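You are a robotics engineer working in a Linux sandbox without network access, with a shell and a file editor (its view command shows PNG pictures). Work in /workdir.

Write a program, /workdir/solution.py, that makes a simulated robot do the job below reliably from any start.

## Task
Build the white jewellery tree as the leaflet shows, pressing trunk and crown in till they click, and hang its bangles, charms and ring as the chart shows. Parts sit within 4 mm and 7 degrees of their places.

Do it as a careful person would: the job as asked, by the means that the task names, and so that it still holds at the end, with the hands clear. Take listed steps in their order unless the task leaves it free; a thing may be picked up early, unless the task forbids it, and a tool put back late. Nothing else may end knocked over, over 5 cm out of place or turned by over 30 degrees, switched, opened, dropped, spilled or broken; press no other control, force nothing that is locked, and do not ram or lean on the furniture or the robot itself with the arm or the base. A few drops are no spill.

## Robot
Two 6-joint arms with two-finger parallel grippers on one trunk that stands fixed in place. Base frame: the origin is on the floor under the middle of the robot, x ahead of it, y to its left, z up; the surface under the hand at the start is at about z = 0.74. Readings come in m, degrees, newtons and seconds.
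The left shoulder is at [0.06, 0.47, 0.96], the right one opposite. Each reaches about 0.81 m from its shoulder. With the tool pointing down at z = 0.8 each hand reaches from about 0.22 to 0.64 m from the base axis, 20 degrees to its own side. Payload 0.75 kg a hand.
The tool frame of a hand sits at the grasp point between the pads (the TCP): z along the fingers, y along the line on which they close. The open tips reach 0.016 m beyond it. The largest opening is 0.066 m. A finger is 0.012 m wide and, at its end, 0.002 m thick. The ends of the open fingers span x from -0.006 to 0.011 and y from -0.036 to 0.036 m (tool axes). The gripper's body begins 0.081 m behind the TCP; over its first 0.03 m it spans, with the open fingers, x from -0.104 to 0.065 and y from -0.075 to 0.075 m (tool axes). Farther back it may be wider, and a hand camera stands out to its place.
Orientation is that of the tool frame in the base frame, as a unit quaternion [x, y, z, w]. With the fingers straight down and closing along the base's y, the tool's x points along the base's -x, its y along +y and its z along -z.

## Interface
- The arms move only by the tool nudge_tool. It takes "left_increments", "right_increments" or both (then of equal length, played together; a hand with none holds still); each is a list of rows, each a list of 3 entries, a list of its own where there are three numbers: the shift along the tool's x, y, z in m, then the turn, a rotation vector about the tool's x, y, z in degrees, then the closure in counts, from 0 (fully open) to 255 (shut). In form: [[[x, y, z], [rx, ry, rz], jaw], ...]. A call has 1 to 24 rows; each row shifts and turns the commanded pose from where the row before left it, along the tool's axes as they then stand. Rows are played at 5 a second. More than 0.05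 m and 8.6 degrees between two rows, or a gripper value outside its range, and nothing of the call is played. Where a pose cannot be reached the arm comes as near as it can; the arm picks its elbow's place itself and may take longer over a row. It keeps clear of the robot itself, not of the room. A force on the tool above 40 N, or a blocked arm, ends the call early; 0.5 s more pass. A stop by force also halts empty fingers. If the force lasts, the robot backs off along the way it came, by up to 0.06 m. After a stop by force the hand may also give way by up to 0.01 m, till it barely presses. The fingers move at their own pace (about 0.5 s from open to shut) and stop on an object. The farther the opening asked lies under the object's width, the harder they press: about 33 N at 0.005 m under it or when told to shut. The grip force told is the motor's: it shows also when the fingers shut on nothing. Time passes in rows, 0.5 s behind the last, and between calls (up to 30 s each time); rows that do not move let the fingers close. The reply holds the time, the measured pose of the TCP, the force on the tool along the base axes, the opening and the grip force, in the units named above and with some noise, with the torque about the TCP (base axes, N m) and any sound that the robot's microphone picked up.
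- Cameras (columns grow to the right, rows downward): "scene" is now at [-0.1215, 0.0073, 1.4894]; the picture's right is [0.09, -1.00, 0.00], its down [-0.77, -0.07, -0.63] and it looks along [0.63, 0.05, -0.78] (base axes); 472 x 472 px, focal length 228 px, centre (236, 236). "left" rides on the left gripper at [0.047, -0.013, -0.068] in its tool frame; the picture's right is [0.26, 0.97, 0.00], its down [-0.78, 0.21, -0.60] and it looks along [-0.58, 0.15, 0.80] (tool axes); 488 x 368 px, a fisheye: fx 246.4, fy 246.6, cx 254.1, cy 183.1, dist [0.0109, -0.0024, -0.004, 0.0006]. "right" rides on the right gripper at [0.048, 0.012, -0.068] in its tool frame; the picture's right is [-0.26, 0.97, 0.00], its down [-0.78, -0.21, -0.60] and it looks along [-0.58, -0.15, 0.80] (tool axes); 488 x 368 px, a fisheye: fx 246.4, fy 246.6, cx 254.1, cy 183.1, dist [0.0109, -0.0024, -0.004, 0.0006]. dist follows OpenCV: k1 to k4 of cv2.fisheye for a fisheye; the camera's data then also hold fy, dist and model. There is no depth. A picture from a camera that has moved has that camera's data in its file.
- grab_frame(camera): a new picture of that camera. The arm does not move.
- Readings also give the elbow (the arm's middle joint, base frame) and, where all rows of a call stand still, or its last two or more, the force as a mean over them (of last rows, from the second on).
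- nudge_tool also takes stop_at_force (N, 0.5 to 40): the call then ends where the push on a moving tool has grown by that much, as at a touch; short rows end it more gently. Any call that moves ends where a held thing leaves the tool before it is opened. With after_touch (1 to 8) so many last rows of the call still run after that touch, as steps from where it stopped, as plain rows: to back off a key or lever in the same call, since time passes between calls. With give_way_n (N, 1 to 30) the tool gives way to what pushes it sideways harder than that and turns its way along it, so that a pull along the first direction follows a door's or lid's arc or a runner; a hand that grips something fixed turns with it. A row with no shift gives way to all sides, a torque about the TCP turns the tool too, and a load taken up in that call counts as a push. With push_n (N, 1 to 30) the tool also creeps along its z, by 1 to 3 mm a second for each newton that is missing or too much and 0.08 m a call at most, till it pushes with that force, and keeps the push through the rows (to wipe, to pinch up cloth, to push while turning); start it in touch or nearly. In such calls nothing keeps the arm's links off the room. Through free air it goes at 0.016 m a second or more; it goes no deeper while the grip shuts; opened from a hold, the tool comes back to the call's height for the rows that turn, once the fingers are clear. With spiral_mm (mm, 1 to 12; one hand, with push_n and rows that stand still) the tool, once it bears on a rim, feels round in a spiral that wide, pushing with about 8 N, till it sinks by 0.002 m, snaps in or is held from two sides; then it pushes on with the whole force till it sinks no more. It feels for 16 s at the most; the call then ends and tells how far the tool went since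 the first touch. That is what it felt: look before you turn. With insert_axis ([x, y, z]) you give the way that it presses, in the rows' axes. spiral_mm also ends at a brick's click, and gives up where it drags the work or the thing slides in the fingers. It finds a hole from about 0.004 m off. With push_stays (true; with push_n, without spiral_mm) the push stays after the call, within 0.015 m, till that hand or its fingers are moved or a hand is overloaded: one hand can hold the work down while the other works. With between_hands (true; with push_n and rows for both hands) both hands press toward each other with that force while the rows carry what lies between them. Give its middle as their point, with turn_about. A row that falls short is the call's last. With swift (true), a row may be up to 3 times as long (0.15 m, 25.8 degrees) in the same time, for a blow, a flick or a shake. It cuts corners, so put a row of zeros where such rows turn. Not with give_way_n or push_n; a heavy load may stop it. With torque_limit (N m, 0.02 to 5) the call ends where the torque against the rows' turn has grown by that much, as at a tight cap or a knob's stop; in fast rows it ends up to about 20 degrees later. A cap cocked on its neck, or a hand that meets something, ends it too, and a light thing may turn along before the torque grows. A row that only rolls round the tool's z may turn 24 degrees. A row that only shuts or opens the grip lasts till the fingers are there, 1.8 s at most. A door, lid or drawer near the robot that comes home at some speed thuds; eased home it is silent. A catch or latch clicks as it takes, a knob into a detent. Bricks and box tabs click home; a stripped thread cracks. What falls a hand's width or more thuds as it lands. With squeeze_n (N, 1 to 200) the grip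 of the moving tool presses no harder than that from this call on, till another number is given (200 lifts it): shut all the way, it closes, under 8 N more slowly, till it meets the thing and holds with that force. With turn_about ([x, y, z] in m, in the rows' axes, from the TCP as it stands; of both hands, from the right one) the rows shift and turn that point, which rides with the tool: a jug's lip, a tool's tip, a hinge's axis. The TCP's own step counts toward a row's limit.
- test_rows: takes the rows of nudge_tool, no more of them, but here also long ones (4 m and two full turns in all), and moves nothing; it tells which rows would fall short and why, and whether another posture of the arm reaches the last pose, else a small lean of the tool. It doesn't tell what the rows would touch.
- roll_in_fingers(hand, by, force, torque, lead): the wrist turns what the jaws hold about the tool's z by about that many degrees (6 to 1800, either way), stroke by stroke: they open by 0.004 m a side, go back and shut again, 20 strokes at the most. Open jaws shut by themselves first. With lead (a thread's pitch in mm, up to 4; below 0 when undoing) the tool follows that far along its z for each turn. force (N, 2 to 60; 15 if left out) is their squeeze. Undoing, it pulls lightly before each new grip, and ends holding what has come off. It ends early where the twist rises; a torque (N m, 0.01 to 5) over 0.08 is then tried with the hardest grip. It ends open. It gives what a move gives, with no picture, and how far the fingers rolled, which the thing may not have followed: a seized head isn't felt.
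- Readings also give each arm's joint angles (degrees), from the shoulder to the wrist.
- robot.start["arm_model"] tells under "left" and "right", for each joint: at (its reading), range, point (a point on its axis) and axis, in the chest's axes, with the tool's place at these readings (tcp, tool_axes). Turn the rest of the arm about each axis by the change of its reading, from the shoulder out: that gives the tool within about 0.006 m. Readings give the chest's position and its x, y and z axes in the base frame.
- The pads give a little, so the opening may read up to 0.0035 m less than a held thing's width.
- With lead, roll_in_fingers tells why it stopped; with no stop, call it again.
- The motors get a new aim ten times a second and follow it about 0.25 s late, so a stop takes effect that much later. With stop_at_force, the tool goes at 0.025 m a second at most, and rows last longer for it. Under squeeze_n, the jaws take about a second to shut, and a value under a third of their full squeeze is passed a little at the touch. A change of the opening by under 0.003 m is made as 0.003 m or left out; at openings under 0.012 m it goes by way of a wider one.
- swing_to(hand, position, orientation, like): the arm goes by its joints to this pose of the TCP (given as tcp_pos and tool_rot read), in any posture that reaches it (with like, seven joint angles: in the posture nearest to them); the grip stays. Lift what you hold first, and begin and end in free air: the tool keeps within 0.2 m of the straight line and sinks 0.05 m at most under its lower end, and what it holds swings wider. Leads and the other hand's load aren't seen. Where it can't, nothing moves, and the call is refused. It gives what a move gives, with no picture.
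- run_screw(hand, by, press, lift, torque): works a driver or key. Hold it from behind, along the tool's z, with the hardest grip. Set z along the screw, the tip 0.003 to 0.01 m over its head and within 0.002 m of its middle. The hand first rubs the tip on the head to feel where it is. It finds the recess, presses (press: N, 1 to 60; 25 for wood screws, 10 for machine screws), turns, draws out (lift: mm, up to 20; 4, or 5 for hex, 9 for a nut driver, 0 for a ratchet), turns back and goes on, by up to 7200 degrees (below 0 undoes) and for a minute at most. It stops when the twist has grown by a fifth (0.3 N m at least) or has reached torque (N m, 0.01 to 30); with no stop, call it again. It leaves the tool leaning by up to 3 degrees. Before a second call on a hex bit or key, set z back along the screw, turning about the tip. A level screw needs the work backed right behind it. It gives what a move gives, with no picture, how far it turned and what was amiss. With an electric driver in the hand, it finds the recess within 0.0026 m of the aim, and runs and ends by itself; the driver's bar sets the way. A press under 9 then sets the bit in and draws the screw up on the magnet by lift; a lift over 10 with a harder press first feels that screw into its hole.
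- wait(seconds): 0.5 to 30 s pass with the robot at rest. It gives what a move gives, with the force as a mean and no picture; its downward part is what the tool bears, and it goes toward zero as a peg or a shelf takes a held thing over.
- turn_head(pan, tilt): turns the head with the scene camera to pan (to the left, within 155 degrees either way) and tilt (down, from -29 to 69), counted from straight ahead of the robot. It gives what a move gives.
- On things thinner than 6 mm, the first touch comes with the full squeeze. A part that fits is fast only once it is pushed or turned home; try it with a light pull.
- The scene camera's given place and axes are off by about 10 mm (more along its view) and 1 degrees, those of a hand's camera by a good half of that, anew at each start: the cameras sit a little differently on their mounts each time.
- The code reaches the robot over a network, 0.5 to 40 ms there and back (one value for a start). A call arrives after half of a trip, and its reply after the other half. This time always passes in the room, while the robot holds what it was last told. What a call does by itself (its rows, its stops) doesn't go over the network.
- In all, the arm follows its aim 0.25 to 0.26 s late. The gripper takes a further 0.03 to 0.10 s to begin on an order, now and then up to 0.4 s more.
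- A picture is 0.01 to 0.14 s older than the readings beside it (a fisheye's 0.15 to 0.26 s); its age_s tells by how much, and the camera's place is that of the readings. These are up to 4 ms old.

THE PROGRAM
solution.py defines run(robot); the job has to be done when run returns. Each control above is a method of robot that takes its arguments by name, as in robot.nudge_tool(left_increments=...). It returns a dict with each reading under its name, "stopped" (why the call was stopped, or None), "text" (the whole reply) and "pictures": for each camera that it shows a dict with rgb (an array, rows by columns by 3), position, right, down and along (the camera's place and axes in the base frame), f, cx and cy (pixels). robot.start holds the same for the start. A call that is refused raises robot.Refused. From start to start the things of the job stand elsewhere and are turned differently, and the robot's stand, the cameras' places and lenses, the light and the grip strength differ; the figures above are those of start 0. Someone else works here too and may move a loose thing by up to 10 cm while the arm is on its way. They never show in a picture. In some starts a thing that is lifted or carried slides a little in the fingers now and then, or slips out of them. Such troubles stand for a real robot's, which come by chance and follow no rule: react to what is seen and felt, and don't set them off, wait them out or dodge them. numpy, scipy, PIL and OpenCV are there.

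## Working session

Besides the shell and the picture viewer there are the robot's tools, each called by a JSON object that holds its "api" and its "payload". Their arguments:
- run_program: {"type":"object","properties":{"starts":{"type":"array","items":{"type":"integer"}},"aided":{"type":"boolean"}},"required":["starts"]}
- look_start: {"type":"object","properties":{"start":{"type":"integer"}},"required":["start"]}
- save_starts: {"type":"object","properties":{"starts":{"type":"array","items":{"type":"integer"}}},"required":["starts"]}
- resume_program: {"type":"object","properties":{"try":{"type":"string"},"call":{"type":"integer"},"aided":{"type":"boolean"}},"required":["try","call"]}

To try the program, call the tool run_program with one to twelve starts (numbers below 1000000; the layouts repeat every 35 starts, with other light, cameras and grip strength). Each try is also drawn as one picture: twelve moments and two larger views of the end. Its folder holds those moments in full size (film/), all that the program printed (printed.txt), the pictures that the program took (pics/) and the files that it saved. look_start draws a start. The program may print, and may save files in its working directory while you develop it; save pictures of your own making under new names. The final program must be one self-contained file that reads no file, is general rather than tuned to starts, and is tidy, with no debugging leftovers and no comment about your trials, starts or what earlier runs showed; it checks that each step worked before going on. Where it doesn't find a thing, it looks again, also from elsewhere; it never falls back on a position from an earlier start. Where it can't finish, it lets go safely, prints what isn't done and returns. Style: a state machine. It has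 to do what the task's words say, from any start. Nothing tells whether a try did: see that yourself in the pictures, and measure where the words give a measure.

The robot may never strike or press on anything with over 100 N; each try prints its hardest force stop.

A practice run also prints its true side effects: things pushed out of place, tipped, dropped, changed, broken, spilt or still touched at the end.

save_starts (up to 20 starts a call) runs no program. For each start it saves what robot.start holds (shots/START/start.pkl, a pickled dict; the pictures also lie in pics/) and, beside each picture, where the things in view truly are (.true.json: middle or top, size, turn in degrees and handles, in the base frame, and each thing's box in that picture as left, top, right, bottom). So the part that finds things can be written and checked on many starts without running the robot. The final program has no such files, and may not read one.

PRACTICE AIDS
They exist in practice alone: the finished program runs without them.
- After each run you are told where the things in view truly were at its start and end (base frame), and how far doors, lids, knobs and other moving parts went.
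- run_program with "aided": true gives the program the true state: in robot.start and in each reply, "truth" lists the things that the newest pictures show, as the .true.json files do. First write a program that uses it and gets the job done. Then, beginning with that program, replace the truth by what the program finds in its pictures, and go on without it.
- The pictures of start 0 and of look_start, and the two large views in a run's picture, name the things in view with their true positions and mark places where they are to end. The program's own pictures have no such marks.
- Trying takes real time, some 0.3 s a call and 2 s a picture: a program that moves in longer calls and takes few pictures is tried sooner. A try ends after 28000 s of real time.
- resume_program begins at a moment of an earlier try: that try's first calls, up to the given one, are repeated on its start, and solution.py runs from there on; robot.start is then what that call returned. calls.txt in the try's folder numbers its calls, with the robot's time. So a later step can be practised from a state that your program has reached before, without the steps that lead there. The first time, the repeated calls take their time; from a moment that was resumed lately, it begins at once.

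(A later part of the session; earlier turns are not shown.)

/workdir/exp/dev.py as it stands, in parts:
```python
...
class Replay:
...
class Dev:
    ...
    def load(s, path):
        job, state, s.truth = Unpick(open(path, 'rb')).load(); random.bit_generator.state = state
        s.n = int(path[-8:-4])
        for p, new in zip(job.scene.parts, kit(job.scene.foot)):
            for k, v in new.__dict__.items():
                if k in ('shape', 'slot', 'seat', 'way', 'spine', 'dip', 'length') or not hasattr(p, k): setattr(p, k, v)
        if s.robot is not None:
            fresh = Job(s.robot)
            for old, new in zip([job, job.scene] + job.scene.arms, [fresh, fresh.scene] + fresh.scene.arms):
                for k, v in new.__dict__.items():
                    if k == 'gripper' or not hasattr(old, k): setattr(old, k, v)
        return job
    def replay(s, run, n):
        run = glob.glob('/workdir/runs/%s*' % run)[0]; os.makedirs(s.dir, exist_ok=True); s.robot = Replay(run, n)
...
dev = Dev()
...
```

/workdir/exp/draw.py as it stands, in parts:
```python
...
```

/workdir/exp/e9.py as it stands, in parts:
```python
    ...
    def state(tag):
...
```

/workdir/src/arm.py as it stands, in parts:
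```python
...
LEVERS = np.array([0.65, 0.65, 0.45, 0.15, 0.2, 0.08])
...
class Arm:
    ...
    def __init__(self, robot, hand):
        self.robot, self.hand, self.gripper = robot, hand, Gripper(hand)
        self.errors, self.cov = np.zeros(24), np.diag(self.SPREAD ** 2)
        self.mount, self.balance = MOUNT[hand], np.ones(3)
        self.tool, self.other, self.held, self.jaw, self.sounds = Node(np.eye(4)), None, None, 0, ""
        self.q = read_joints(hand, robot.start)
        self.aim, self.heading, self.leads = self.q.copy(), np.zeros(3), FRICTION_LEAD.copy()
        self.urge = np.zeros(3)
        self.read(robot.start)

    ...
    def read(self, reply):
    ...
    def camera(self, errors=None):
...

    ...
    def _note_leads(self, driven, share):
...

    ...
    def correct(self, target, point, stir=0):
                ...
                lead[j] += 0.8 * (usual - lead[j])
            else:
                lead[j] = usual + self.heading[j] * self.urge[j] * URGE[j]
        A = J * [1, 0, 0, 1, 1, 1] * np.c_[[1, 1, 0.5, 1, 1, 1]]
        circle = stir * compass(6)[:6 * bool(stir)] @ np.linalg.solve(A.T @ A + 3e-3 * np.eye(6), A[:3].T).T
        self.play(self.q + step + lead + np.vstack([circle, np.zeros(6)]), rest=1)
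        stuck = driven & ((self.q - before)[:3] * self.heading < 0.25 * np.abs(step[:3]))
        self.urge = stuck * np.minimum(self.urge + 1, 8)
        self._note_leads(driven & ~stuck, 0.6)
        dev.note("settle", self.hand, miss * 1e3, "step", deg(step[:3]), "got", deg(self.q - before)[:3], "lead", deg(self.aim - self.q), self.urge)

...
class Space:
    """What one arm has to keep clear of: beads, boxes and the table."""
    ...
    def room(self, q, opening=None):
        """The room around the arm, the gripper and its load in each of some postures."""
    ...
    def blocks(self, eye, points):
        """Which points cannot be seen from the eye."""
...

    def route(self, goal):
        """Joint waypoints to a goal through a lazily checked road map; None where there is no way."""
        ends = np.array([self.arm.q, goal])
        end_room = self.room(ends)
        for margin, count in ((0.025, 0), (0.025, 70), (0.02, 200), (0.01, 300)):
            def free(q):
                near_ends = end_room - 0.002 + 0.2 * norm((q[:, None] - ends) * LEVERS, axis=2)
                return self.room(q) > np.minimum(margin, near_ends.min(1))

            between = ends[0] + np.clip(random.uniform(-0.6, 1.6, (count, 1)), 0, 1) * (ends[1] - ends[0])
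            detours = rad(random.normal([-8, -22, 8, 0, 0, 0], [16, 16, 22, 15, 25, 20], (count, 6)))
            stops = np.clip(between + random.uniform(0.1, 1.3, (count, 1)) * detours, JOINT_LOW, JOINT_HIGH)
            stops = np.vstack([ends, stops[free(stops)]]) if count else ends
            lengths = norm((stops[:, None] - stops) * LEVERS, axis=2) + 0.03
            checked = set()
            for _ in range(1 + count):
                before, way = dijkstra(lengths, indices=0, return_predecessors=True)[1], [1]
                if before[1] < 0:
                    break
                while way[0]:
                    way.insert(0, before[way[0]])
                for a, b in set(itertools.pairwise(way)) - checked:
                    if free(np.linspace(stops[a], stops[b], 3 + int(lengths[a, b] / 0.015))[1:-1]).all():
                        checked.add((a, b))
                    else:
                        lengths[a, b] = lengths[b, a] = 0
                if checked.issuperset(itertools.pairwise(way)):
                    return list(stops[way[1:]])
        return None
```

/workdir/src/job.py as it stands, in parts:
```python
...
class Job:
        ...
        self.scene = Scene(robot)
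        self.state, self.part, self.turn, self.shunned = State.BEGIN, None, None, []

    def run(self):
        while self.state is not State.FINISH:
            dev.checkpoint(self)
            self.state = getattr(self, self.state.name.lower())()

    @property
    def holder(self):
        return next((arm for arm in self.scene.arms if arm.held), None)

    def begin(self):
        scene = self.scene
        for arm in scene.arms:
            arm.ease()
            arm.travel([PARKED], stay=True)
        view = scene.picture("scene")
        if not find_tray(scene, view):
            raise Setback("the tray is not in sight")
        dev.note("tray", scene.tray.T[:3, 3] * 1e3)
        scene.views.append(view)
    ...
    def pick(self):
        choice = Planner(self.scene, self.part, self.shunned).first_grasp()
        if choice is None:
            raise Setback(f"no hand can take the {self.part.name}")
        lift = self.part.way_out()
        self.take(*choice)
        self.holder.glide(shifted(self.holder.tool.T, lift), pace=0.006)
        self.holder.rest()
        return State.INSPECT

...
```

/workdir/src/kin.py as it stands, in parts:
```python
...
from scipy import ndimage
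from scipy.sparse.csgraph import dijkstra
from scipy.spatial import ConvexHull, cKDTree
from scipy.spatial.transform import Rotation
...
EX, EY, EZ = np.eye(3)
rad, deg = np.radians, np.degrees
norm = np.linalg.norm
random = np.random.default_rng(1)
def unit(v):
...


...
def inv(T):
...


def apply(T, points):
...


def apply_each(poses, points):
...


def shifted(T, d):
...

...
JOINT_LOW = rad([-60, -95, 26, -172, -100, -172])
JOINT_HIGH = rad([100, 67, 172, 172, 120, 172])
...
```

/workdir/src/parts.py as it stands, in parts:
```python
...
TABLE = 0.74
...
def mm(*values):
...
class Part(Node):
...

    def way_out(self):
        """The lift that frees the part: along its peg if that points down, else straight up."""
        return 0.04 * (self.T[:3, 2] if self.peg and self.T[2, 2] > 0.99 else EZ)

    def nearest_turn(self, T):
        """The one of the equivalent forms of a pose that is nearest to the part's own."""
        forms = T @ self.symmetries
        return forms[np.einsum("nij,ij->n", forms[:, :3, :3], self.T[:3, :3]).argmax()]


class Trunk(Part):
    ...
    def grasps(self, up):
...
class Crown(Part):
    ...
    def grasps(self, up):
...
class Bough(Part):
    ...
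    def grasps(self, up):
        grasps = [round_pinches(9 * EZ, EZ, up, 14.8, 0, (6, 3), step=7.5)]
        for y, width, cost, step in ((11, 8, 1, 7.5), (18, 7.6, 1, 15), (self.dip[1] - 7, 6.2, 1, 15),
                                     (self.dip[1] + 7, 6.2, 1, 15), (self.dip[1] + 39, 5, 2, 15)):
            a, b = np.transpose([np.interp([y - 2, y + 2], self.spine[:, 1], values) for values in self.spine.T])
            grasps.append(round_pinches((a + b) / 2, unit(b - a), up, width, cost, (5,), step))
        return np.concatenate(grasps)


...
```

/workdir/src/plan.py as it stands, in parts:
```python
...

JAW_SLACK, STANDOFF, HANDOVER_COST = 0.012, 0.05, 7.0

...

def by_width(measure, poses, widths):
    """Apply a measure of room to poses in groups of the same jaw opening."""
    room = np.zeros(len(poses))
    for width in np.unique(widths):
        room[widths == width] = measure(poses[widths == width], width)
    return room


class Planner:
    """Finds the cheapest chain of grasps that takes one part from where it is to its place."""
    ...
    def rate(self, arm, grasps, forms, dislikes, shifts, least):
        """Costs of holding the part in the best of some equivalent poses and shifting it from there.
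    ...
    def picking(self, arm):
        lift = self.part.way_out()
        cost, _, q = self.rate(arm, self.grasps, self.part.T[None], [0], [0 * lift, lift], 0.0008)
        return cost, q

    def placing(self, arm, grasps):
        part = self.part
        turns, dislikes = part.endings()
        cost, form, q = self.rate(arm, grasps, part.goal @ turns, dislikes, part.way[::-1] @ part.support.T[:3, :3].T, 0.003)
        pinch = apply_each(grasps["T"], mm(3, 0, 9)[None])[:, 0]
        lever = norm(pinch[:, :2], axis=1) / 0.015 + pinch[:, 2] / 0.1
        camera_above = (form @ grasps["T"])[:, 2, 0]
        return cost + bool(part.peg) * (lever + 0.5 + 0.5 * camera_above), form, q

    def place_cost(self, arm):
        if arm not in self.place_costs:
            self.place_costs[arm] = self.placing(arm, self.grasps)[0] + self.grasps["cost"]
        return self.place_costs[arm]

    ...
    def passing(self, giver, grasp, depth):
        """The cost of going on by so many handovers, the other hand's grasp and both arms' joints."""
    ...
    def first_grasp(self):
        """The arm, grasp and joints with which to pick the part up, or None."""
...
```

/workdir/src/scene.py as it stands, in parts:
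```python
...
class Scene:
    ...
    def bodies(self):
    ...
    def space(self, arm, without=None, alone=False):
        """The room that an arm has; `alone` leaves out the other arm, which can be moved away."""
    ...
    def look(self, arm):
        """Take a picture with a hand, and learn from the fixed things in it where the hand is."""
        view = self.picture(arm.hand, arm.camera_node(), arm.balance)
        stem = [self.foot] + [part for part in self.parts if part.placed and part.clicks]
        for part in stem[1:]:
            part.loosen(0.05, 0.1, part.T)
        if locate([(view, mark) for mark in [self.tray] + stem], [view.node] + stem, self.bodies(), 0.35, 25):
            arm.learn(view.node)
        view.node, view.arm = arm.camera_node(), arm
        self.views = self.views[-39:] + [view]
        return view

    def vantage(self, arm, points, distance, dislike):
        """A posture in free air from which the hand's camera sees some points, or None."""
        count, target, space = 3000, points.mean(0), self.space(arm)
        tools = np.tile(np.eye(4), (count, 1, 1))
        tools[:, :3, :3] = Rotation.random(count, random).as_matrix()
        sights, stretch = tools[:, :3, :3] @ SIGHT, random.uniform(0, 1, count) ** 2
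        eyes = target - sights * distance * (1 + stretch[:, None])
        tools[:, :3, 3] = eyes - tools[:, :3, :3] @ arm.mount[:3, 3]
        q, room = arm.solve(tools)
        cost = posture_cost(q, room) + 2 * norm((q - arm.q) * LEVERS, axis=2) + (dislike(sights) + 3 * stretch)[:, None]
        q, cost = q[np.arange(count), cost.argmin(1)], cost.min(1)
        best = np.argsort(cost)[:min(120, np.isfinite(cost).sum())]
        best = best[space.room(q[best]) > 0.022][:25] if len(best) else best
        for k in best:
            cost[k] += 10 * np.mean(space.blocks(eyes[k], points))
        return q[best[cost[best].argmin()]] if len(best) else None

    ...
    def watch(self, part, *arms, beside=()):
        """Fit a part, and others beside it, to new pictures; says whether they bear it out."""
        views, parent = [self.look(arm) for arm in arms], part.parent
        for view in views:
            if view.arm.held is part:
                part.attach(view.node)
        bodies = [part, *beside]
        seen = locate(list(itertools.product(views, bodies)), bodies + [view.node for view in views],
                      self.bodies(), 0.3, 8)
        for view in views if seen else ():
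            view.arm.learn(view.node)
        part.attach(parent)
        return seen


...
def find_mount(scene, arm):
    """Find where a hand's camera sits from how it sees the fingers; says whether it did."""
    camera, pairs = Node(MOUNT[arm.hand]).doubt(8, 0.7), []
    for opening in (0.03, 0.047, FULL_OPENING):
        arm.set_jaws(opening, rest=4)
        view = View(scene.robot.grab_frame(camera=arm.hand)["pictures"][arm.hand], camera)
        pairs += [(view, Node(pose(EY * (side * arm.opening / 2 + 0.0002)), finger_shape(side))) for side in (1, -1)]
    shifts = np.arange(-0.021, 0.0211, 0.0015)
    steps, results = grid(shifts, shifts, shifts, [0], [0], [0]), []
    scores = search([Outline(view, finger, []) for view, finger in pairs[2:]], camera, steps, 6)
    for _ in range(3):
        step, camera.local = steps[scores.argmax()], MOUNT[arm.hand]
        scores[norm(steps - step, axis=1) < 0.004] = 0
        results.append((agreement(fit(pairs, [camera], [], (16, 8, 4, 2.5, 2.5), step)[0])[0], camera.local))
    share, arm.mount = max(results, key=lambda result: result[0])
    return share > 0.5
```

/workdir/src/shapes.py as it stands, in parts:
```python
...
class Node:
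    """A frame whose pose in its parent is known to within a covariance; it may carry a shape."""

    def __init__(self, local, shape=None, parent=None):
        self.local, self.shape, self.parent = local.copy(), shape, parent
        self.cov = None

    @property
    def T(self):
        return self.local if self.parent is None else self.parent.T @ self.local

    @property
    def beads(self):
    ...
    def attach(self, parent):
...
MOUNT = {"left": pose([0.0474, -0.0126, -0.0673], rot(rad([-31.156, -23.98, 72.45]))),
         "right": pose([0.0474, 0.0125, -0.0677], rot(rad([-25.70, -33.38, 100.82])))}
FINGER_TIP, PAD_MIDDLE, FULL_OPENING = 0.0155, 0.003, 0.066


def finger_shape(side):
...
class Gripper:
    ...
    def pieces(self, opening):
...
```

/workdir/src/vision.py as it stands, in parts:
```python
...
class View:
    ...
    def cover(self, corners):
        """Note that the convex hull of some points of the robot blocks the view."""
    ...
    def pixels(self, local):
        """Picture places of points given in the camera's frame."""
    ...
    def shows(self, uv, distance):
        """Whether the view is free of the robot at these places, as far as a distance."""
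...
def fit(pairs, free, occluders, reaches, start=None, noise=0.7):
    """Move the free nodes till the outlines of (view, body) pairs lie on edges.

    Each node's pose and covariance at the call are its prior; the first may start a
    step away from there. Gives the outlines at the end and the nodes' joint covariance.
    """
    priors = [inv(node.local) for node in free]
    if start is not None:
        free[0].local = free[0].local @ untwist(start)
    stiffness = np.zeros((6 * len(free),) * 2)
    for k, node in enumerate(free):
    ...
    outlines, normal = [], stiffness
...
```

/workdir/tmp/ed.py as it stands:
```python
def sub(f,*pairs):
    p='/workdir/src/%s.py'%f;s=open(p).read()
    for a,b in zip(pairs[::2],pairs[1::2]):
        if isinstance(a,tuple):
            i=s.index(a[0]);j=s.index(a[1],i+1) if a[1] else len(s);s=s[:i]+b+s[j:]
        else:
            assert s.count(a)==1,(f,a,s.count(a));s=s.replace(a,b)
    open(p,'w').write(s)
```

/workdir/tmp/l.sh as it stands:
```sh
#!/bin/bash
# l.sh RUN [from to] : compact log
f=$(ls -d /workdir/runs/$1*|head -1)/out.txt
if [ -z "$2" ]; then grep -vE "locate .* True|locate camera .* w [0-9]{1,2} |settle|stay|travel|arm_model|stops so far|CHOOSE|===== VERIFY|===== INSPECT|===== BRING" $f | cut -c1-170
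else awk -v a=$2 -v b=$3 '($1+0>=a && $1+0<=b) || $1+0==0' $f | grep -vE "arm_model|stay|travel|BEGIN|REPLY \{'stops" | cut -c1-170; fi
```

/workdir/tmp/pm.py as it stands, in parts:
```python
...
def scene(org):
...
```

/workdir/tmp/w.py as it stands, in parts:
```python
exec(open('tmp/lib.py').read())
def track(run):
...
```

View /workdir/tmp/a.png

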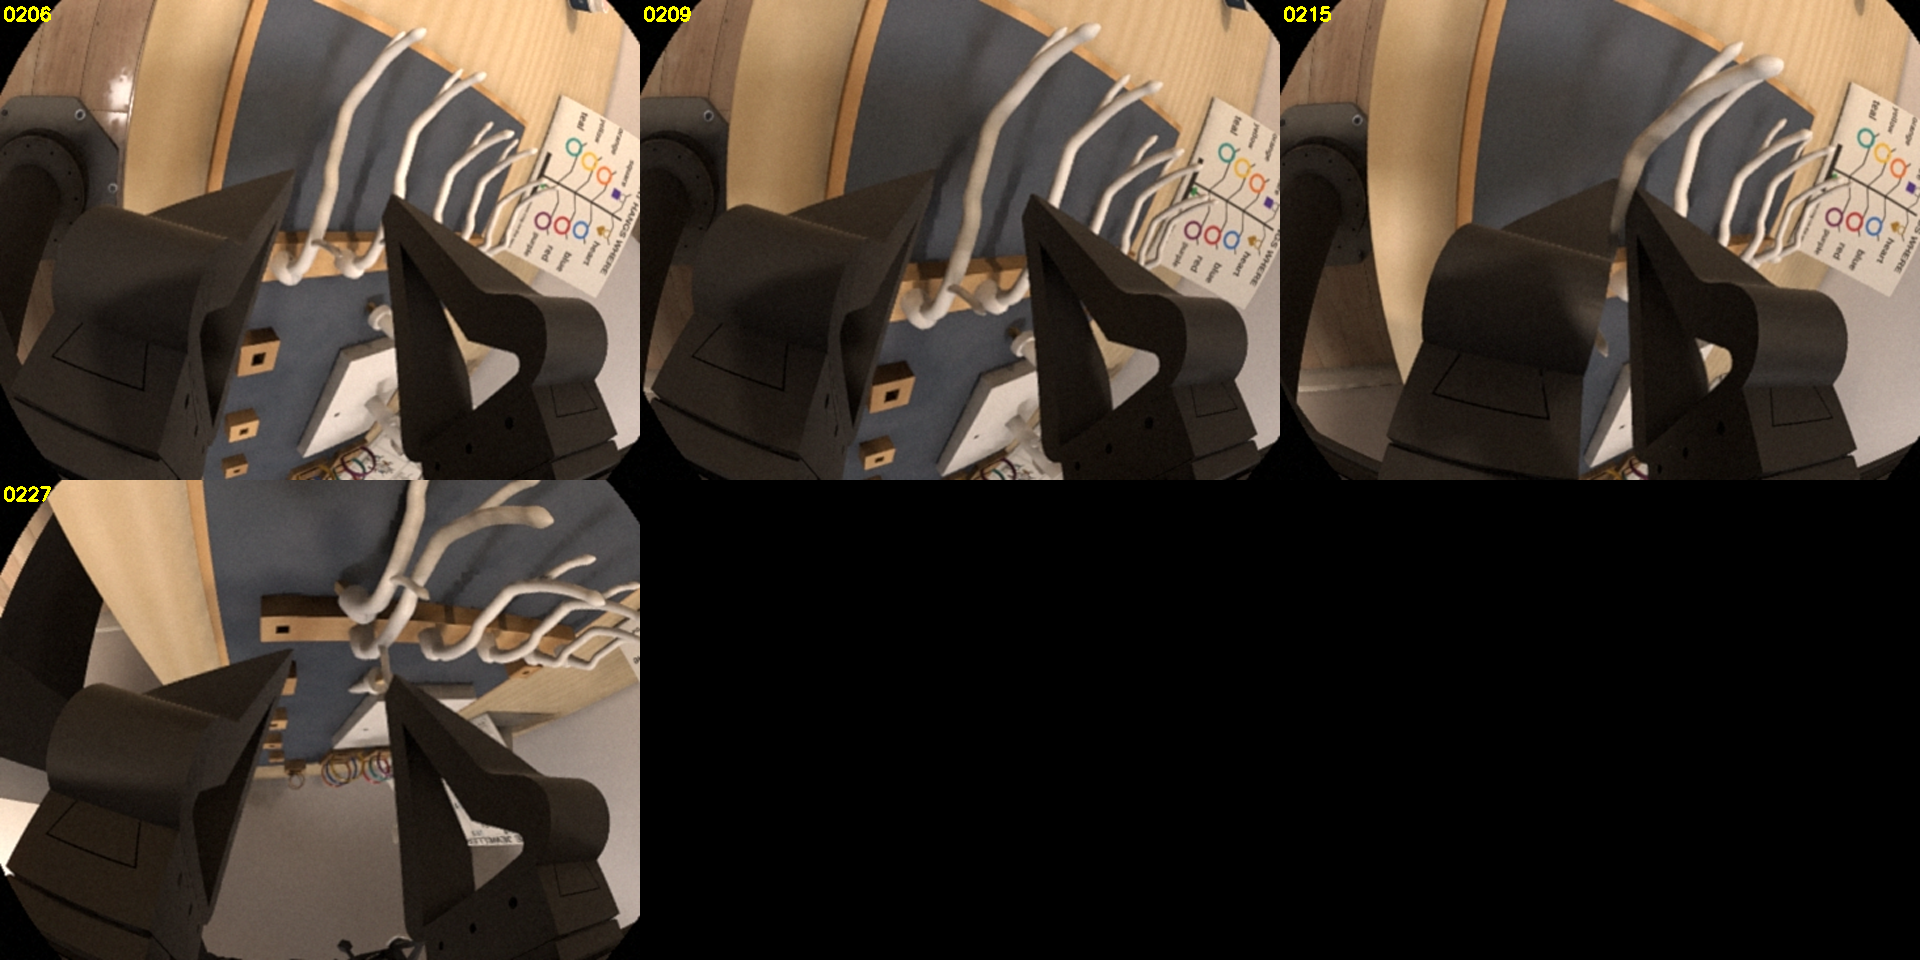

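```bash
cd /workdir
tmp/l.sh 018_start13 226 330 | grep " at " | cut -c1-80; python3 tmp/sh.py 018_start13 0.66 $(ls runs/018_start13/v*long_left* | sed 's/.*v\([0-9]\{4\}\).*/\1/' | sed -n '6p;12p;20p' | tr '\n' ' ')
```

```text
 238  308.1 at [-1.35  0.67 25.9 ] tilt 1.4 0.5 0.0
 242  310.2 at [-0.59 -0.16 17.93] tilt 0.5 4.3 0.0
 245  311.3 at [-1.13  0.4  15.15] tilt 1.2 3.9 0.0
 248  312.5 at [-0.39  1.54 14.38] tilt 0.9 3.0 0.0
 251  313.6 at [ 0.09  0.38 13.07] tilt 0.8 4.1 0.0
 254  315.9 at [-0.16 -0.3   9.3 ] tilt 0.4 3.5 0.0
 257  317.0 at [-0.23 -0.19  6.64] tilt 0.4 4.5 0.0
 260  318.1 at [ 0.16 -0.13  3.09] tilt 1.1 5.6 0.0
 263  319.2 at [-0.35 -0.29 -0.15] tilt 1.1 5.0 0.0
 287  357.4 at [-0.11 -0.25 17.38] tilt 3.5 -0.1 0.0
 294  362.2 at [ 0.63 -0.06 18.73] tilt 3.6 -0.8 0.0
 300  366.0 at [-0.24 -1.15 18.01] tilt 1.1 -0.4 0.0
 303  367.1 at [-0.74  0.2  15.66] tilt 3.0 0.6 0.0
 306  368.2 at [-0.39 -0.48 14.97] tilt 2.0 1.7 0.0
 309  369.3 at [-1.24 -0.77 13.23] tilt 1.7 3.9 0.0
 312  371.6 at [-1.11 -0.85 13.25] tilt 1.4 1.4 0.0
 315  373.8 at [-1.4  -0.75 13.27] tilt 1.2 6.4 1.0
 318  376.1 at [-1.05 -0.71 13.32] tilt 1.2 8.3 0.0
 321  378.4 at [-0.36 -0.3  13.24] tilt 1.0 4.8 0.0
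 324  380.7 at [-0.28 -0.22 13.14] tilt 1.1 6.3 0.0
 327  383.0 at [-0.31 -0.46 13.16] tilt 0.9 11.3 0.0
 330  385.2 at [-0.18 -0.34 13.19] tilt 0.6 11.1 1.0
9 (1458, 1932, 3)
```

```bash
cd /workdir && tmp/l.sh 018_start13 306 392 | grep -E " at |settle" | cut -c12-175 | head -44; python3 tmp/z.py 018_start13 323 324 
```

```text
 at [-0.39 -0.48 14.97] tilt 2.0 1.7 0.0
 settle left [ 0.4   0.49 -2.   -0.36 -0.73 -0.9 ] step [0.02 0.   0.67] got [ 0.14 -0.03  0.84] lead [ 0.05 -1.51  0.17 -0.4   0.11  0.02] [0. 0. 0.]
 at [-1.24 -0.77 13.23] tilt 1.7 3.9 0.0
 settle left [ 1.24  0.78 -1.99 -0.37 -0.38 -0.86] step [0.03 0.   0.7 ] got [ 0.02 -0.18  0.76] lead [ 0.09 -1.33  0.18 -0.68  0.31  0.56] [0. 0. 0.]
 at [-1.11 -0.85 13.25] tilt 1.4 1.4 0.0
 settle left [ 1.11  0.86 -1.99 -0.14 -0.04 -0.82] step [-0.3   0.27  0.  ] got [-0.17  0.03  0.29] lead [-0.32 -0.1  -0.11 -1.22 -0.17  1.09] [0. 1. 0.]
 at [-1.4  -0.75 13.27] tilt 1.2 6.4 1.0
 settle left [ 1.41  0.76 -1.99  0.08 -0.41 -0.64] step [-0.13  0.25  0.  ] got [-0.07  0.06 -0.16] lead [-0.35  0.24  0.05  0.44  0.08 -0.58] [0. 0. 0.]
 at [-1.05 -0.71 13.32] tilt 1.2 8.3 0.0
 settle left [ 1.06  0.71 -2.   -0.04 -0.57 -0.43] step [-0.08  0.23  0.  ] got [-0.1   0.11  0.05] lead [-0.31  0.23  0.   -0.26 -0.1  -0.18] [0. 0. 0.]
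 at [-0.36 -0.3  13.24] tilt 1.0 4.8 0.0
 settle left [ 0.36  0.3  -2.   -0.04 -0.51 -0.29] step [-0.01  0.2   0.  ] got [-0.06  0.11 -0.04] lead [-0.26  0.27  0.04 -0.18  0.05 -0.3 ] [0. 0. 0.]
 at [-0.28 -0.22 13.14] tilt 1.1 6.3 0.0
 settle left [ 0.28  0.23 -2.    0.16 -0.67  0.  ] step [0.32 0.   0.47] got [ 0.27 -0.01  0.25] lead [ 0.07  0.28  0.42  0.03  0.2  -0.62] [0. 0. 0.]
 at [-0.31 -0.46 13.16] tilt 0.9 11.3 0.0
 settle left [ 0.32  0.46 -2.    0.4  -0.37 -0.13] step [0.1  0.15 0.  ] got [ 0.22 -0.04  0.1 ] lead [-0.05  0.43  0.32  0.23 -0.16 -0.58] [0. 1. 0.]
 at [-0.18 -0.34 13.19] tilt 0.6 11.1 1.0
 settle left [ 0.19  0.35 -2.   -0.    0.34 -0.1 ] step [-0.09  0.21  0.  ] got [-0.12  0.04  0.03] lead [-0.24  0.55  0.29 -0.36  0.03 -0.02] [0. 2. 0.]
 at [-0.34 -0.39 13.21] tilt 0.4 11.4 2.0
 settle left [ 0.34  0.39 -2.    0.24 -0.05  0.03] step [0.05 0.17 0.  ] got [0.05 0.04 0.06] lead [-0.05  0.66  0.23 -0.75 -0.13 -0.21] [0. 3. 0.]
 at [-0.3  -0.38 13.05] tilt 1.4 12.0 3.0
 settle left [ 0.3   0.38 -2.    0.72 -0.01 -0.5 ] step [0.05 0.16 0.  ] got [0.07 0.02 0.04] lead [-0.05  0.82  0.18 -0.58 -0.17 -0.79] [0. 4. 0.]
 at [-0.39 -0.27 12.75] tilt 1.3 14.4 4.0
 settle left [ 0.37  0.27  5.25  0.31 -0.05 -0.72] step [-0.17 -0.51  0.  ] got [-0.11 -0.08 -0.01] lead [-0.29 -2.16  0.19 -0.03 -0.18 -1.14] [0. 1. 0.]
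 settle left [ 0.93 -0.36  5.15  0.12  0.02 -0.38] step [-0.07 -0.43  0.  ] got [-0.03 -0.03  0.03] lead [-0.32 -2.91  0.17  0.29 -0.07 -1.16] [0. 2. 0.]
 settle left [ 1.24 -0.54  5.18  0.07  0.04 -0.27] step [-0.04 -0.4   0.  ] got [-0.02 -0.06  0.1 ] lead [-0.32 -3.01  0.07  0.31  0.03 -1.07] [0. 3. 0.]
 settle left [ 1.47 -0.69  5.04  0.11 -0.01 -0.28] step [ 0.01 -0.37  0.  ] got [-0.   -0.01  0.01] lead [-0.31 -3.17  0.06  0.68  0.2  -1.34] [0. 4. 0.]
 settle left [ 1.35 -0.75  4.92  0.1   0.01 -0.28] step [ 0.01 -0.36  0.  ] got [ 0.01 -0.02  0.  ] lead [-0.31 -3.3   0.06  1.29  0.29 -1.82] [0. 5. 0.]
 at [-0.49 -0.37 12.7 ] tilt 1.5 -7.7 5.0
 settle left [ 0.46  0.37  5.3   0.43 -0.06 -0.79] step [-0.17 -0.52  0.  ] got [-0.   -0.07  0.08] lead [-0.48 -3.56 -0.02  0.66 -0.34 -1.7 ] [1. 6. 0.]
 settle left [ 0.58  0.09  5.1   0.33  0.09 -0.65] step [-0.15 -0.47  0.  ] got [-0.19 -0.08  0.07] lead [-0.31 -3.65 -0.09  0.14 -0.13 -0.92] [0. 7. 0.]
 settle left [ 0.92 -0.87  5.    0.22  0.15 -0.31] step [ 0.02 -0.39  0.  ] got [-0.01 -0.11  0.09] lead [-0.06 -3.7  -0.18  0.77  0.11 -1.13] [1. 0. 0.]
 settle left [ 1.36 -1.39  4.88  0.09  0.21 -0.2 ] step [ 0.08 -0.32  0.  ] got [-0.04 -0.02  0.09] lead [ 0.12 -3.47 -0.27  0.42  0.43 -0.66] [2. 1. 0.]
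 settle left [ 1.42 -1.33  4.75  0.21  0.15 -0.22] step [ 0.11 -0.32  0.  ] got [ 0.01 -0.01  0.02] lead [ 0.14 -3.63 -0.29 -0.32  0.61  0.42] [3. 2. 0.]
 at [-0.19  0.07 13.32] tilt 1.4 -10.5 2.0
 settle left [ 0.2  -0.07 -2.    0.05  0.67 -0.53] step [-0.17  0.27  0.  ] got [-0.13  0.18 -0.09] lead [-0.26 -0.45 -0.2  -0.04  0.1  -0.13] [0. 0. 0.]
 at [ 0.66 -0.51 13.87] tilt 1.2 3.8 0.0
 settle left [-0.63  0.52 -2.01 -0.32  0.44 -0.5 ] step [-0.32  0.21  0.  ] got [-0.2   0.11 -0.11] lead [-0.39 -0.07 -0.1   1.4  -0.1  -1.73] [0. 0. 0.]
 at [-0.07 -0.36 13.47] tilt 0.6 5.6 0.0
 settle left [ 0.09  0.36 -2.   -0.11  0.11 -0.31] step [-0.14  0.22  0.  ] got [-0.26  0.1   0.03] lead [-0.23  0.01 -0.13 -0.36  0.14  0.17] [0. 0. 0.]
 at [-0.14 -0.57 13.54] tilt 0.5 7.9 0.0
 settle left [ 0.17  0.56 -2.    0.27  0.06 -0.08] step [-0.    0.16  0.  ] got [-0.    0.08 -0.08] lead [-0.23  0.04 -0.05 -0.3   0.06 -0.12] [0. 0. 0.]
 at [-0.02 -0.58 13.37] tilt 1.0 8.8 0.0
 settle left [ 0.04  0.58 -2.    0.55  0.19  0.07] step [0.29 0.   0.  ] got [ 0.36 -0.09 -0.05] lead [-0.15  0.12  0.01  0.07 -0.04 -0.72] [0. 0. 0.]
```

View /workdir/tmp/a.png

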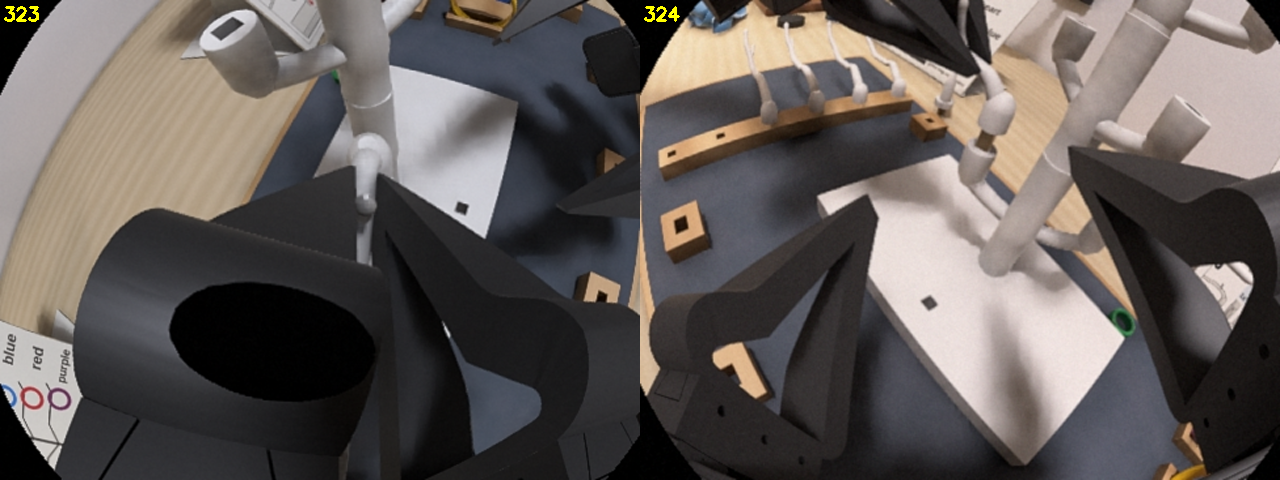

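```bash
cd /workdir && tmp/l.sh 018_start13 270 310 | grep -E "locate long left" | cut -c1-175; python3 - <<'EOF'
import cv2,glob,numpy as np
d='/workdir/runs/018_start13/'
F=sorted(glob.glob(d+'v*long_left*'))
a=cv2.imread(F[1]);b=cv2.imread(F[2]);c=cv2.imread(glob.glob(d+'v0324_long_left*')[0])
z=cv2.resize(c[0:368,976+200:976+688],None,fx=2,fy=2,interpolation=cv2.INTER_CUBIC)
cv2.imwrite('/workdir/tmp/a.png',np.hstack([cv2.resize(np.vstack([a,b]),None,fx=.5,fy=.5,interpolation=cv2.INTER_AREA),z]))
EOF
```

```text
 271  329.4 locate long left bough blur 11.6 share 0.80 w 153 fill 0.99 True [ 0.09 -0.48 -0.84 -1.11 -0.16 -0.07] [0.18 0.17 0.36 0.28 0.21 0.08]
 273  331.1 locate long left bough blur 3.2 share 0.79 w 119 fill 0.97 True [-0.01  0.29  0.55 -0.05  0.28  0.01] [0.18 0.26 0.43 0.22 0.2  0.07]
 278  337.0 locate long left bough blur 6.9 share 0.72 w 12 fill 1.00 True [-0.84  0.53 -0.42 -0.04  2.1   0.17] [0.32 0.9  1.5  2.97 1.67 2.54]
 287  357.4 locate long left bough blur 1.4 share 0.64 w 49 fill 0.99 True [ 0.39 -0.83 -2.84  2.83 -0.41  1.2 ] [0.23 0.21 0.27 0.7  1.07 2.45]
 294  362.2 locate long left bough blur 1.1 share 0.61 w 50 fill 0.98 True [-0.02 -0.03 -0.15  0.53  0.33  1.37] [0.23 0.2  0.24 0.64 1.   2.22]
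 300  366.0 locate long left bough blur 1.2 share 0.60 w 51 fill 0.99 True [-0.43 -0.06  0.25 -0.03 -0.33  0.31] [0.25 0.2  0.25 0.64 1.05 2.09]
 303  367.1 locate long left bough blur 1.2 share 0.62 w 48 fill 0.99 True [ 0.05  0.25 -0.63  1.1   1.12  1.72] [0.27 0.19 0.23 0.63 1.12 1.96]
 306  368.2 locate long left bough blur 1.1 share 0.65 w 49 fill 0.98 True [-0.14 -0.06  0.4  -0.48  1.02  0.96] [0.21 0.18 0.23 0.61 0.97 1.88]
 309  369.3 locate long left bough blur 1.1 share 0.62 w 47 fill 0.98 True [-0.17  0.04 -0.07  0.32  0.53  0.45] [0.23 0.19 0.24 0.65 1.05 1.88]
```

View /workdir/tmp/a.png

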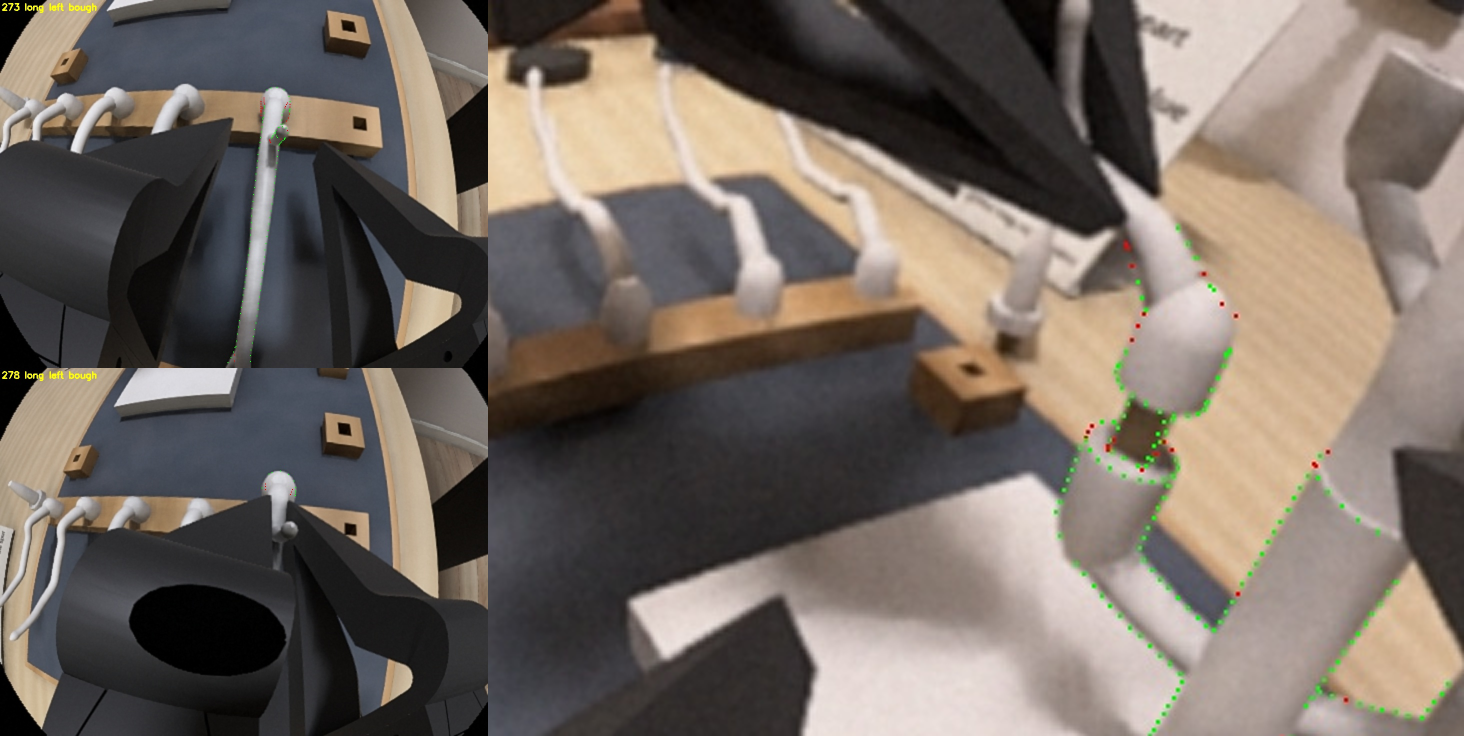

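```bash
cd /workdir && tmp/l.sh 018_start13 580 690 | grep "=====" | cut -c1-60 | tr '\n' ';'; cat > tmp/t.py <<'EOF'
exec(open('tmp/lib.py').read())
dev.out=open('/dev/null','w')
old=Space.route
def route(s,goal):
    t=time.time();r=old(s,goal)
    ends=np.array([s.arm.q,goal])
    print(s.arm.hand,deg(ends).round().tolist(),'room',s.room(ends)*1e3,'path',r and len(r),'%.1fs'%(time.time()-t))
    if r is None: print((s.room(np.linspace(*ends,25))*1e3).round())
    return r
Space.route=route
for n in sys.argv[1:]:
    job=dev.replay('018_start13',int(n));print(n,job.state,job.part.name)
    try: getattr(job,job.state.name.lower())()
    except (Setback,Replay.End) as e: print('->',e)
EOF
python3 tmp/t.py 591 681 685
```

```text
 580  637.2 ===== CHOOSE short left bough wall 1041 cpu 51; 580  637.2 ===== PICK spur wall 1041 cpu 51; 590  653.7 ===== INSPECT spur wall 1054 cpu 52; 591  653.7 ===== BRING spur wall 1054 cpu 52; 601  679.1 ===== CHOOSE spur wall 1079 cpu 56; 601  679.1 ===== PICK purple bangle wall 1079 cpu 56; 612  697.5 ===== INSPECT purple bangle wall 1094 cpu 57; 613  697.5 ===== BRING purple bangle wall 1095 cpu 57; 618  716.2 ===== HANG purple bangle wall 1111 cpu 59; 634  728.6 ===== VERIFY purple bangle wall 1127 cpu 59; 636  728.6 ===== CHOOSE purple bangle wall 1128 cpu 60; 636  728.6 ===== PICK yellow bangle wall 1128 cpu 60; 645  741.3 ===== INSPECT yellow bangle wall 1140 cpu 60; 646  741.3 ===== HAND_OVER yellow bangle wall 1141 cpu 60; 659  762.3 ===== INSPECT yellow bangle wall 1164 cpu 61; 660  762.3 ===== BRING yellow bangle wall 1165 cpu 61; 664  774.5 ===== HANG yellow bangle wall 1178 cpu 63; 679  785.3 ===== VERIFY yellow bangle wall 1192 cpu 64; 681  785.3 ===== CHOOSE yellow bangle wall 1193 cpu 64; 681  785.3 ===== PICK red bangle wall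 1193 cpu 64; 688  801.9 ===== CHOOSE red bangle wall 1208 cpu 70; 688  801.9 ===== PICK orange bangle wall 1208 cpu 70;591 State.BRING spur
right [[58.0, 27.0, 108.0, -137.0, 55.0, -16.0], [-15.0, -20.0, 95.0, 0.0, 80.0, 0.0]] room [30. 30.] path 2 0.1s
left [[25.0, 54.0, 58.0, -159.0, -27.0, 153.0], [55.0, 52.0, 61.0, -40.0, 29.0, 55.0]] room [24.41  9.51] path None 3.3s
[ 24.  30.  21.   9.  -2.   1.   4.   6.   8.   5.   1.  -2.  -3.  -5. -13. -16. -20. -23. -21. -19. -14. -11.  -4.   8.  10.]
-> the left arm has no free way
681 State.PICK red bangle
right [[60.0, 35.0, 83.0, -104.0, 44.0, -17.0], [13.0, 26.0, 98.0, -14.0, 28.0, 23.0]] room [25.11 30.  ] path None 2.7s
[ 25.  17.   7.  -2.  -9.  -1. -10. -17. -11. -12. -22. -25. -22. -10.  -2.   7.  13.  23.  30.  30.  30.  30.  30.  30.  30.]
left [[44.0, 37.0, 106.0, 17.0, -58.0, -8.0], [-15.0, -20.0, 95.0, 0.0, 80.0, 0.0]] room [30. 30.] path 1 0.0s
right [[60.0, 36.0, 82.0, -104.0, 44.0, -17.0], [13.0, 26.0, 98.0, -14.0, 28.0, 23.0]] room [25.1 30. ] path None 2.6s
[ 25.  17.   7.  -1.  -9.  -1. -10. -17. -11. -12. -22. -25. -22. -10.  -2.   7.  13.  23.  30.  30.  30.  30.  30.  30.  30.]
-> the right arm has no free wayTraceback (most recent call last):
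  File "/workdir/tmp/t.py", line 12, in <module>
    job=dev.replay('018_start13',int(n));print(n,job.state,job.part.name)
  File "/workdir/exp/dev.py", line 101, in replay
    return s.load('%s/c%04d.pkl' % (run, n))
           ~~~~~~^^^^^^^^^^^^^^^^^^^^^^^^^^^
  File "/workdir/exp/dev.py", line 88, in load
    job, state, s.truth = Unpick(open(path, 'rb')).load(); random.bit_generator.state = state
                                 ~~~~^^^^^^^^^^^^
FileNotFoundError: [Errno 2] No such file or directory: '/workdir/runs/018_start13/c0685.pkl'
```

```bash
cd /workdir && cat > tmp/e.py <<'EOF'
exec(open('tmp/ed.py').read())
sub('kin','from scipy.sparse.csgraph import dijkstra\n','')
sub('arm',('    def route(self, goal):',None),'''    def way_clear(self, q):
        """Small steps from a posture out to where there is ample room."""
        way, room = [q], self.room(q[None])[0]
        while room < 0.026 and len(way) < 15:
            steps = np.clip(way[-1] + 0.01 * unit(random.normal(size=(60, 6))) / LEVERS, JOINT_LOW, JOINT_HIGH)
            rooms = self.room(steps)
            if rooms.max() < room + 0.0003:
                break
            way, room = way + [steps[rooms.argmax()]], rooms.max()
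        return way

    def route(self, goal):
        """Joint waypoints to a goal, found by two random trees; None where there is no way."""
        ends, margin = np.array([self.arm.q, goal]), 0.025
        end_room = self.room(ends)

        def advance(a, b):
            """The farthest free posture on the line from a to b."""
            line = np.linspace(a, b, 2 + int(norm((b - a) * LEVERS) / 0.012))
            for chunk in np.array_split(line[1:], 1 + len(line) // 24):
                near_ends = end_room - 0.002 + 8 * margin * norm((chunk[:, None] - ends) * LEVERS, axis=2)
                for q, free in zip(chunk, self.room(chunk) > np.minimum(margin, near_ends.min(1))):
                    if not free:
                        return a
                    a = q
            return b

        if advance(ends[0], goal) is goal:
            return [goal]
        trees = [[self.way_clear(q)] for q in ends]
        for k in range(600):
            margin, ways = np.interp(k, (100, 500), (0.025, 0.007)), [None, None]
            detour = rad(random.normal([-8, -25, 8, 0, 0, 0], [20, 18, 25, 30, 35, 35])) * random.uniform(0.3, 1.6)
            target = np.clip(ends[0] + random.uniform(-0.1, 1.1) * (ends[1] - ends[0]) + detour, JOINT_LOW, JOINT_HIGH)
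            for side in (k % 2, 1 - k % 2):
                way = trees[side][norm((np.array([way[-1] for way in trees[side]]) - target) * LEVERS, axis=1).argmin()]
                target = advance(way[-1], target)
                ways[side] = way + [target]
                if target is not way[-1]:
                    trees[side].append(ways[side])
            if ways[0][-1] is ways[1][-1]:
                stops = [q for a, b in itertools.pairwise(ways[0] + ways[1][-2::-1]) for q in np.linspace(a, b, 4)[1:]]
                path = [ends[0]]
                while stops:
                    skip = next(k for k in reversed(range(len(stops))) if not k or advance(path[-1], stops[k]) is stops[k])
                    path, stops = path + [stops[skip]], stops[skip + 1:]
                return path[1:]
        return None
''',
'self._note_leads(driven & ~stuck, 0.6)','self._note_leads(driven & ~stuck, 0 if stir else 0.6)')
sub('shapes','        self.cov = None\n','        self.cov = self.expected = None\n',
'''is known to within a covariance; it may carry a shape."""''','''is known to within a covariance; it may carry a shape.

    A fit is drawn toward the expected pose, where one is given, else toward the present one.
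    """''')
sub('vision','priors = [inv(node.local) for node in free]','priors = [inv(node.local if node.expected is None else inv(node.parent.T) @ node.expected) for node in free]')
sub('scene','''        for k in best:
            cost[k] += 10 * np.mean(space.blocks(eyes[k], points))''','''        for k in best:
            in_field = arm.field.shows(arm.field.pixels(apply(inv(tools[k] @ arm.mount), points)), 1.0)
            cost[k] += 10 * np.mean(space.blocks(eyes[k], points) | ~in_field)''',
'0.022][:25]','0.022][:40]',
'''    share, arm.mount = max(results, key=lambda result: result[0])
''','''    share, arm.mount = max(results, key=lambda result: result[0])
    camera.local, arm.field = arm.mount, view
    for corners in arm.gripper.pieces(FULL_OPENING)[:5]:
        view.cover(corners)
''','self.bodies(), 0.35, 25)','self.bodies(), 0.38, 12)',
'''        part.attach(parent)
        return seen''','''        part.attach(parent)
        part.expected = None
        return seen''')
sub('arm','self.mount, self.balance = MOUNT[hand], np.ones(3)','self.mount, self.balance, self.field = MOUNT[hand], np.ones(3), None')
sub('plan','''        return cost, q

    def placing''','''        return cost + self.part.stands * lever_cost(self.grasps), q

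    def placing''',
('        pinch = apply_each(grasps["T"], mm(3, 0, 9)','    def place_cost'),'''        camera_below = (form @ grasps["T"])[:, 2, 0]
        return cost + bool(part.peg) * (lever_cost(grasps) + 0.5 + 0.5 * camera_below), form, q

'''.replace('camera_below','camera_above'),
'def by_width(','''def lever_cost(grasps):
    """Dislike of holding a part far from its peg, which would make the peg jam."""
    pinch = apply_each(grasps["T"], PINCH[None])[:, 0]
    return (norm(pinch[:, :2], axis=1) / 0.016) ** 2 + pinch[:, 2] / 0.1


def by_width(''')
sub('shapes','FINGER_TIP, PAD_MIDDLE, FULL_OPENING = 0.0155, 0.003, 0.066\n','FINGER_TIP, PAD_MIDDLE, FULL_OPENING = 0.0155, 0.003, 0.066\nPINCH = np.array([PAD_MIDDLE, 0, 0.01])\n')
sub('parts',('    def way_out(self):','    def nearest_turn'),'''    @property
    def stands(self):
        """Whether its peg points down, as it does in a socket."""
        return bool(self.peg and self.T[2, 2] > 0.99)

''','(18, 7.6, 1, 15), (self.dip[1] - 7','(18, 7.6, 1, 15), (25, 7.4, 1, 15), (self.dip[1] - 7')
sub('plan','''        lift = self.part.way_out()
        cost, _, q = self.rate(arm, self.grasps, self.part.T[None], [0], [0 * lift, lift], 0.0008)''','''        cost, _, q = self.rate(arm, self.grasps, self.part.T[None], [0], [0 * LIFT, LIFT], 0.0008)''',
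'JAW_SLACK, STANDOFF, HANDOVER_COST = 0.012, 0.05, 7.0','JAW_SLACK, STANDOFF, LIFT, HANDOVER_COST = 0.012, 0.05, 0.04 * EZ, 7.0')
sub('job','        lift = self.part.way_out()\n','','self.holder.tool.T, lift)','self.holder.tool.T, LIFT)')
EOF
python3 tmp/e.py
python3 - <<'EOF'
s=open('/workdir/exp/dev.py').read()
s=s.replace("        return job\n    def replay","""        for o in job.scene.parts + [job.scene.tray, job.scene.foot] + [v.node for v in job.scene.views]: o.__dict__.setdefault('expected', None)
        for arm in job.scene.arms:
            vs = [v for v in job.scene.views if getattr(v, 'arm', None) is arm]
            if getattr(arm, 'field', None) is None and vs:
                import copy; f = arm.field = copy.copy(vs[0]); f.node = Node(arm.mount); f.depth = 9 * np.float32(f.clear)
                for c in arm.gripper.pieces(FULL_OPENING)[:5]: f.cover(c)
        return job
    def replay""")
open('/workdir/exp/dev.py','w').write(s)
EOF
python3 tmp/t.py 591 681
cat > tmp/feas.py <<'EOF'
exec(open('tmp/lib.py').read())
dev.out=open('/dev/null','w')
def lev(g): return '%2.0f'%(1e3*norm(apply(g['T'],PINCH)[:2]))
for xy in eval(sys.argv[1]):
    job=dev.replay('018_start16',47);sc=job.scene
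    d=np.r_[xy,TABLE]-sc.tray.T[:3,3];sc.tray.local=shifted(sc.tray.local,d)
    for p in sc.parts: p.local=shifted(p.local,d)
    out=[]
    for p in sc.parts:
        if any(w in p.name for w in sys.argv[2:]):
            t=time.time();P=Planner(sc,p);c=P.first_grasp();s='%s: '%''.join(w[:2] for w in p.name.split())
            if c is None: s+='NONE'
            else:
                arm,g,q=c;s+='%.0f %s%s'%(P.cost,arm.hand[0],lev(g))
                direct=P.placing(arm,np.array([g]))[0][0];r=[P.passing(arm,g,k) for k in (1,2)] if direct>10 else []
                if r and min(r[0][0],r[1][0])<direct: k=int(r[1][0]<r[0][0]);s+='>'*(k+1)+lev(r[k][1])
            out.append(s+' (%.0fs)'%(time.time()-t))
        p.parent=p.support;p.local=p.seat;p.placed=True
    print(xy,' | '.join(out),flush=True)
EOF
python3 tmp/feas.py "[(.405,.05),(.405,-.1),(.555,.05),(.555,-.1)]" bough
```

```text
591 State.BRING spur
right [[58.0, 27.0, 108.0, -137.0, 55.0, -16.0], [-15.0, -20.0, 95.0, 0.0, 80.0, 0.0]] room [30. 30.] path 2 0.2s
left [[25.0, 54.0, 58.0, -159.0, -27.0, 153.0], [55.0, 52.0, 61.0, -40.0, 29.0, 55.0]] room [24.41  9.51] path 3 0.4s
-> the left arm has not followed its path
681 State.PICK red bangle
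right [[60.0, 35.0, 83.0, -104.0, 44.0, -17.0], [13.0, 26.0, 98.0, -14.0, 28.0, 23.0]] room [25.11 30.  ] path 3 0.1s
-> the right arm has not followed its path
(0.405, 0.05) loribo: 17 l 0>18 (2s) | lolebo: 7 l 0 (1s) | meribo: 19 l 0>25 (2s) | melebo: 7 l18 (1s) | shribo: 16 l 0>25 (1s) | shlebo: 5 l18 (1s)
(0.405, -0.1) loribo: 17 l 0>25 (1s) | lolebo: 6 l 0 (1s) | meribo: 18 l25> 0 (2s) | melebo: 7 l18 (1s) | shribo: 18 l 1>25 (2s) | shlebo: 6 l18 (1s)
(0.555, 0.05) loribo: 34 l 0>73 (2s) | lolebo: 6 l 0 (1s) | meribo: 19 l 2>25 (2s) | melebo: 7 l18 (0s) | shribo: 23 l 1>39 (1s) | shlebo: 6 l11 (0s)
(0.555, -0.1) loribo: 25 r 0>>87 (2s) | lolebo: 8 l18 (1s) | meribo: 19 l25> 2 (1s) | melebo: 27 l18>>68 (1s) | shribo: 24 l11>39 (1s) | shlebo: 18 l39 (1s)
```

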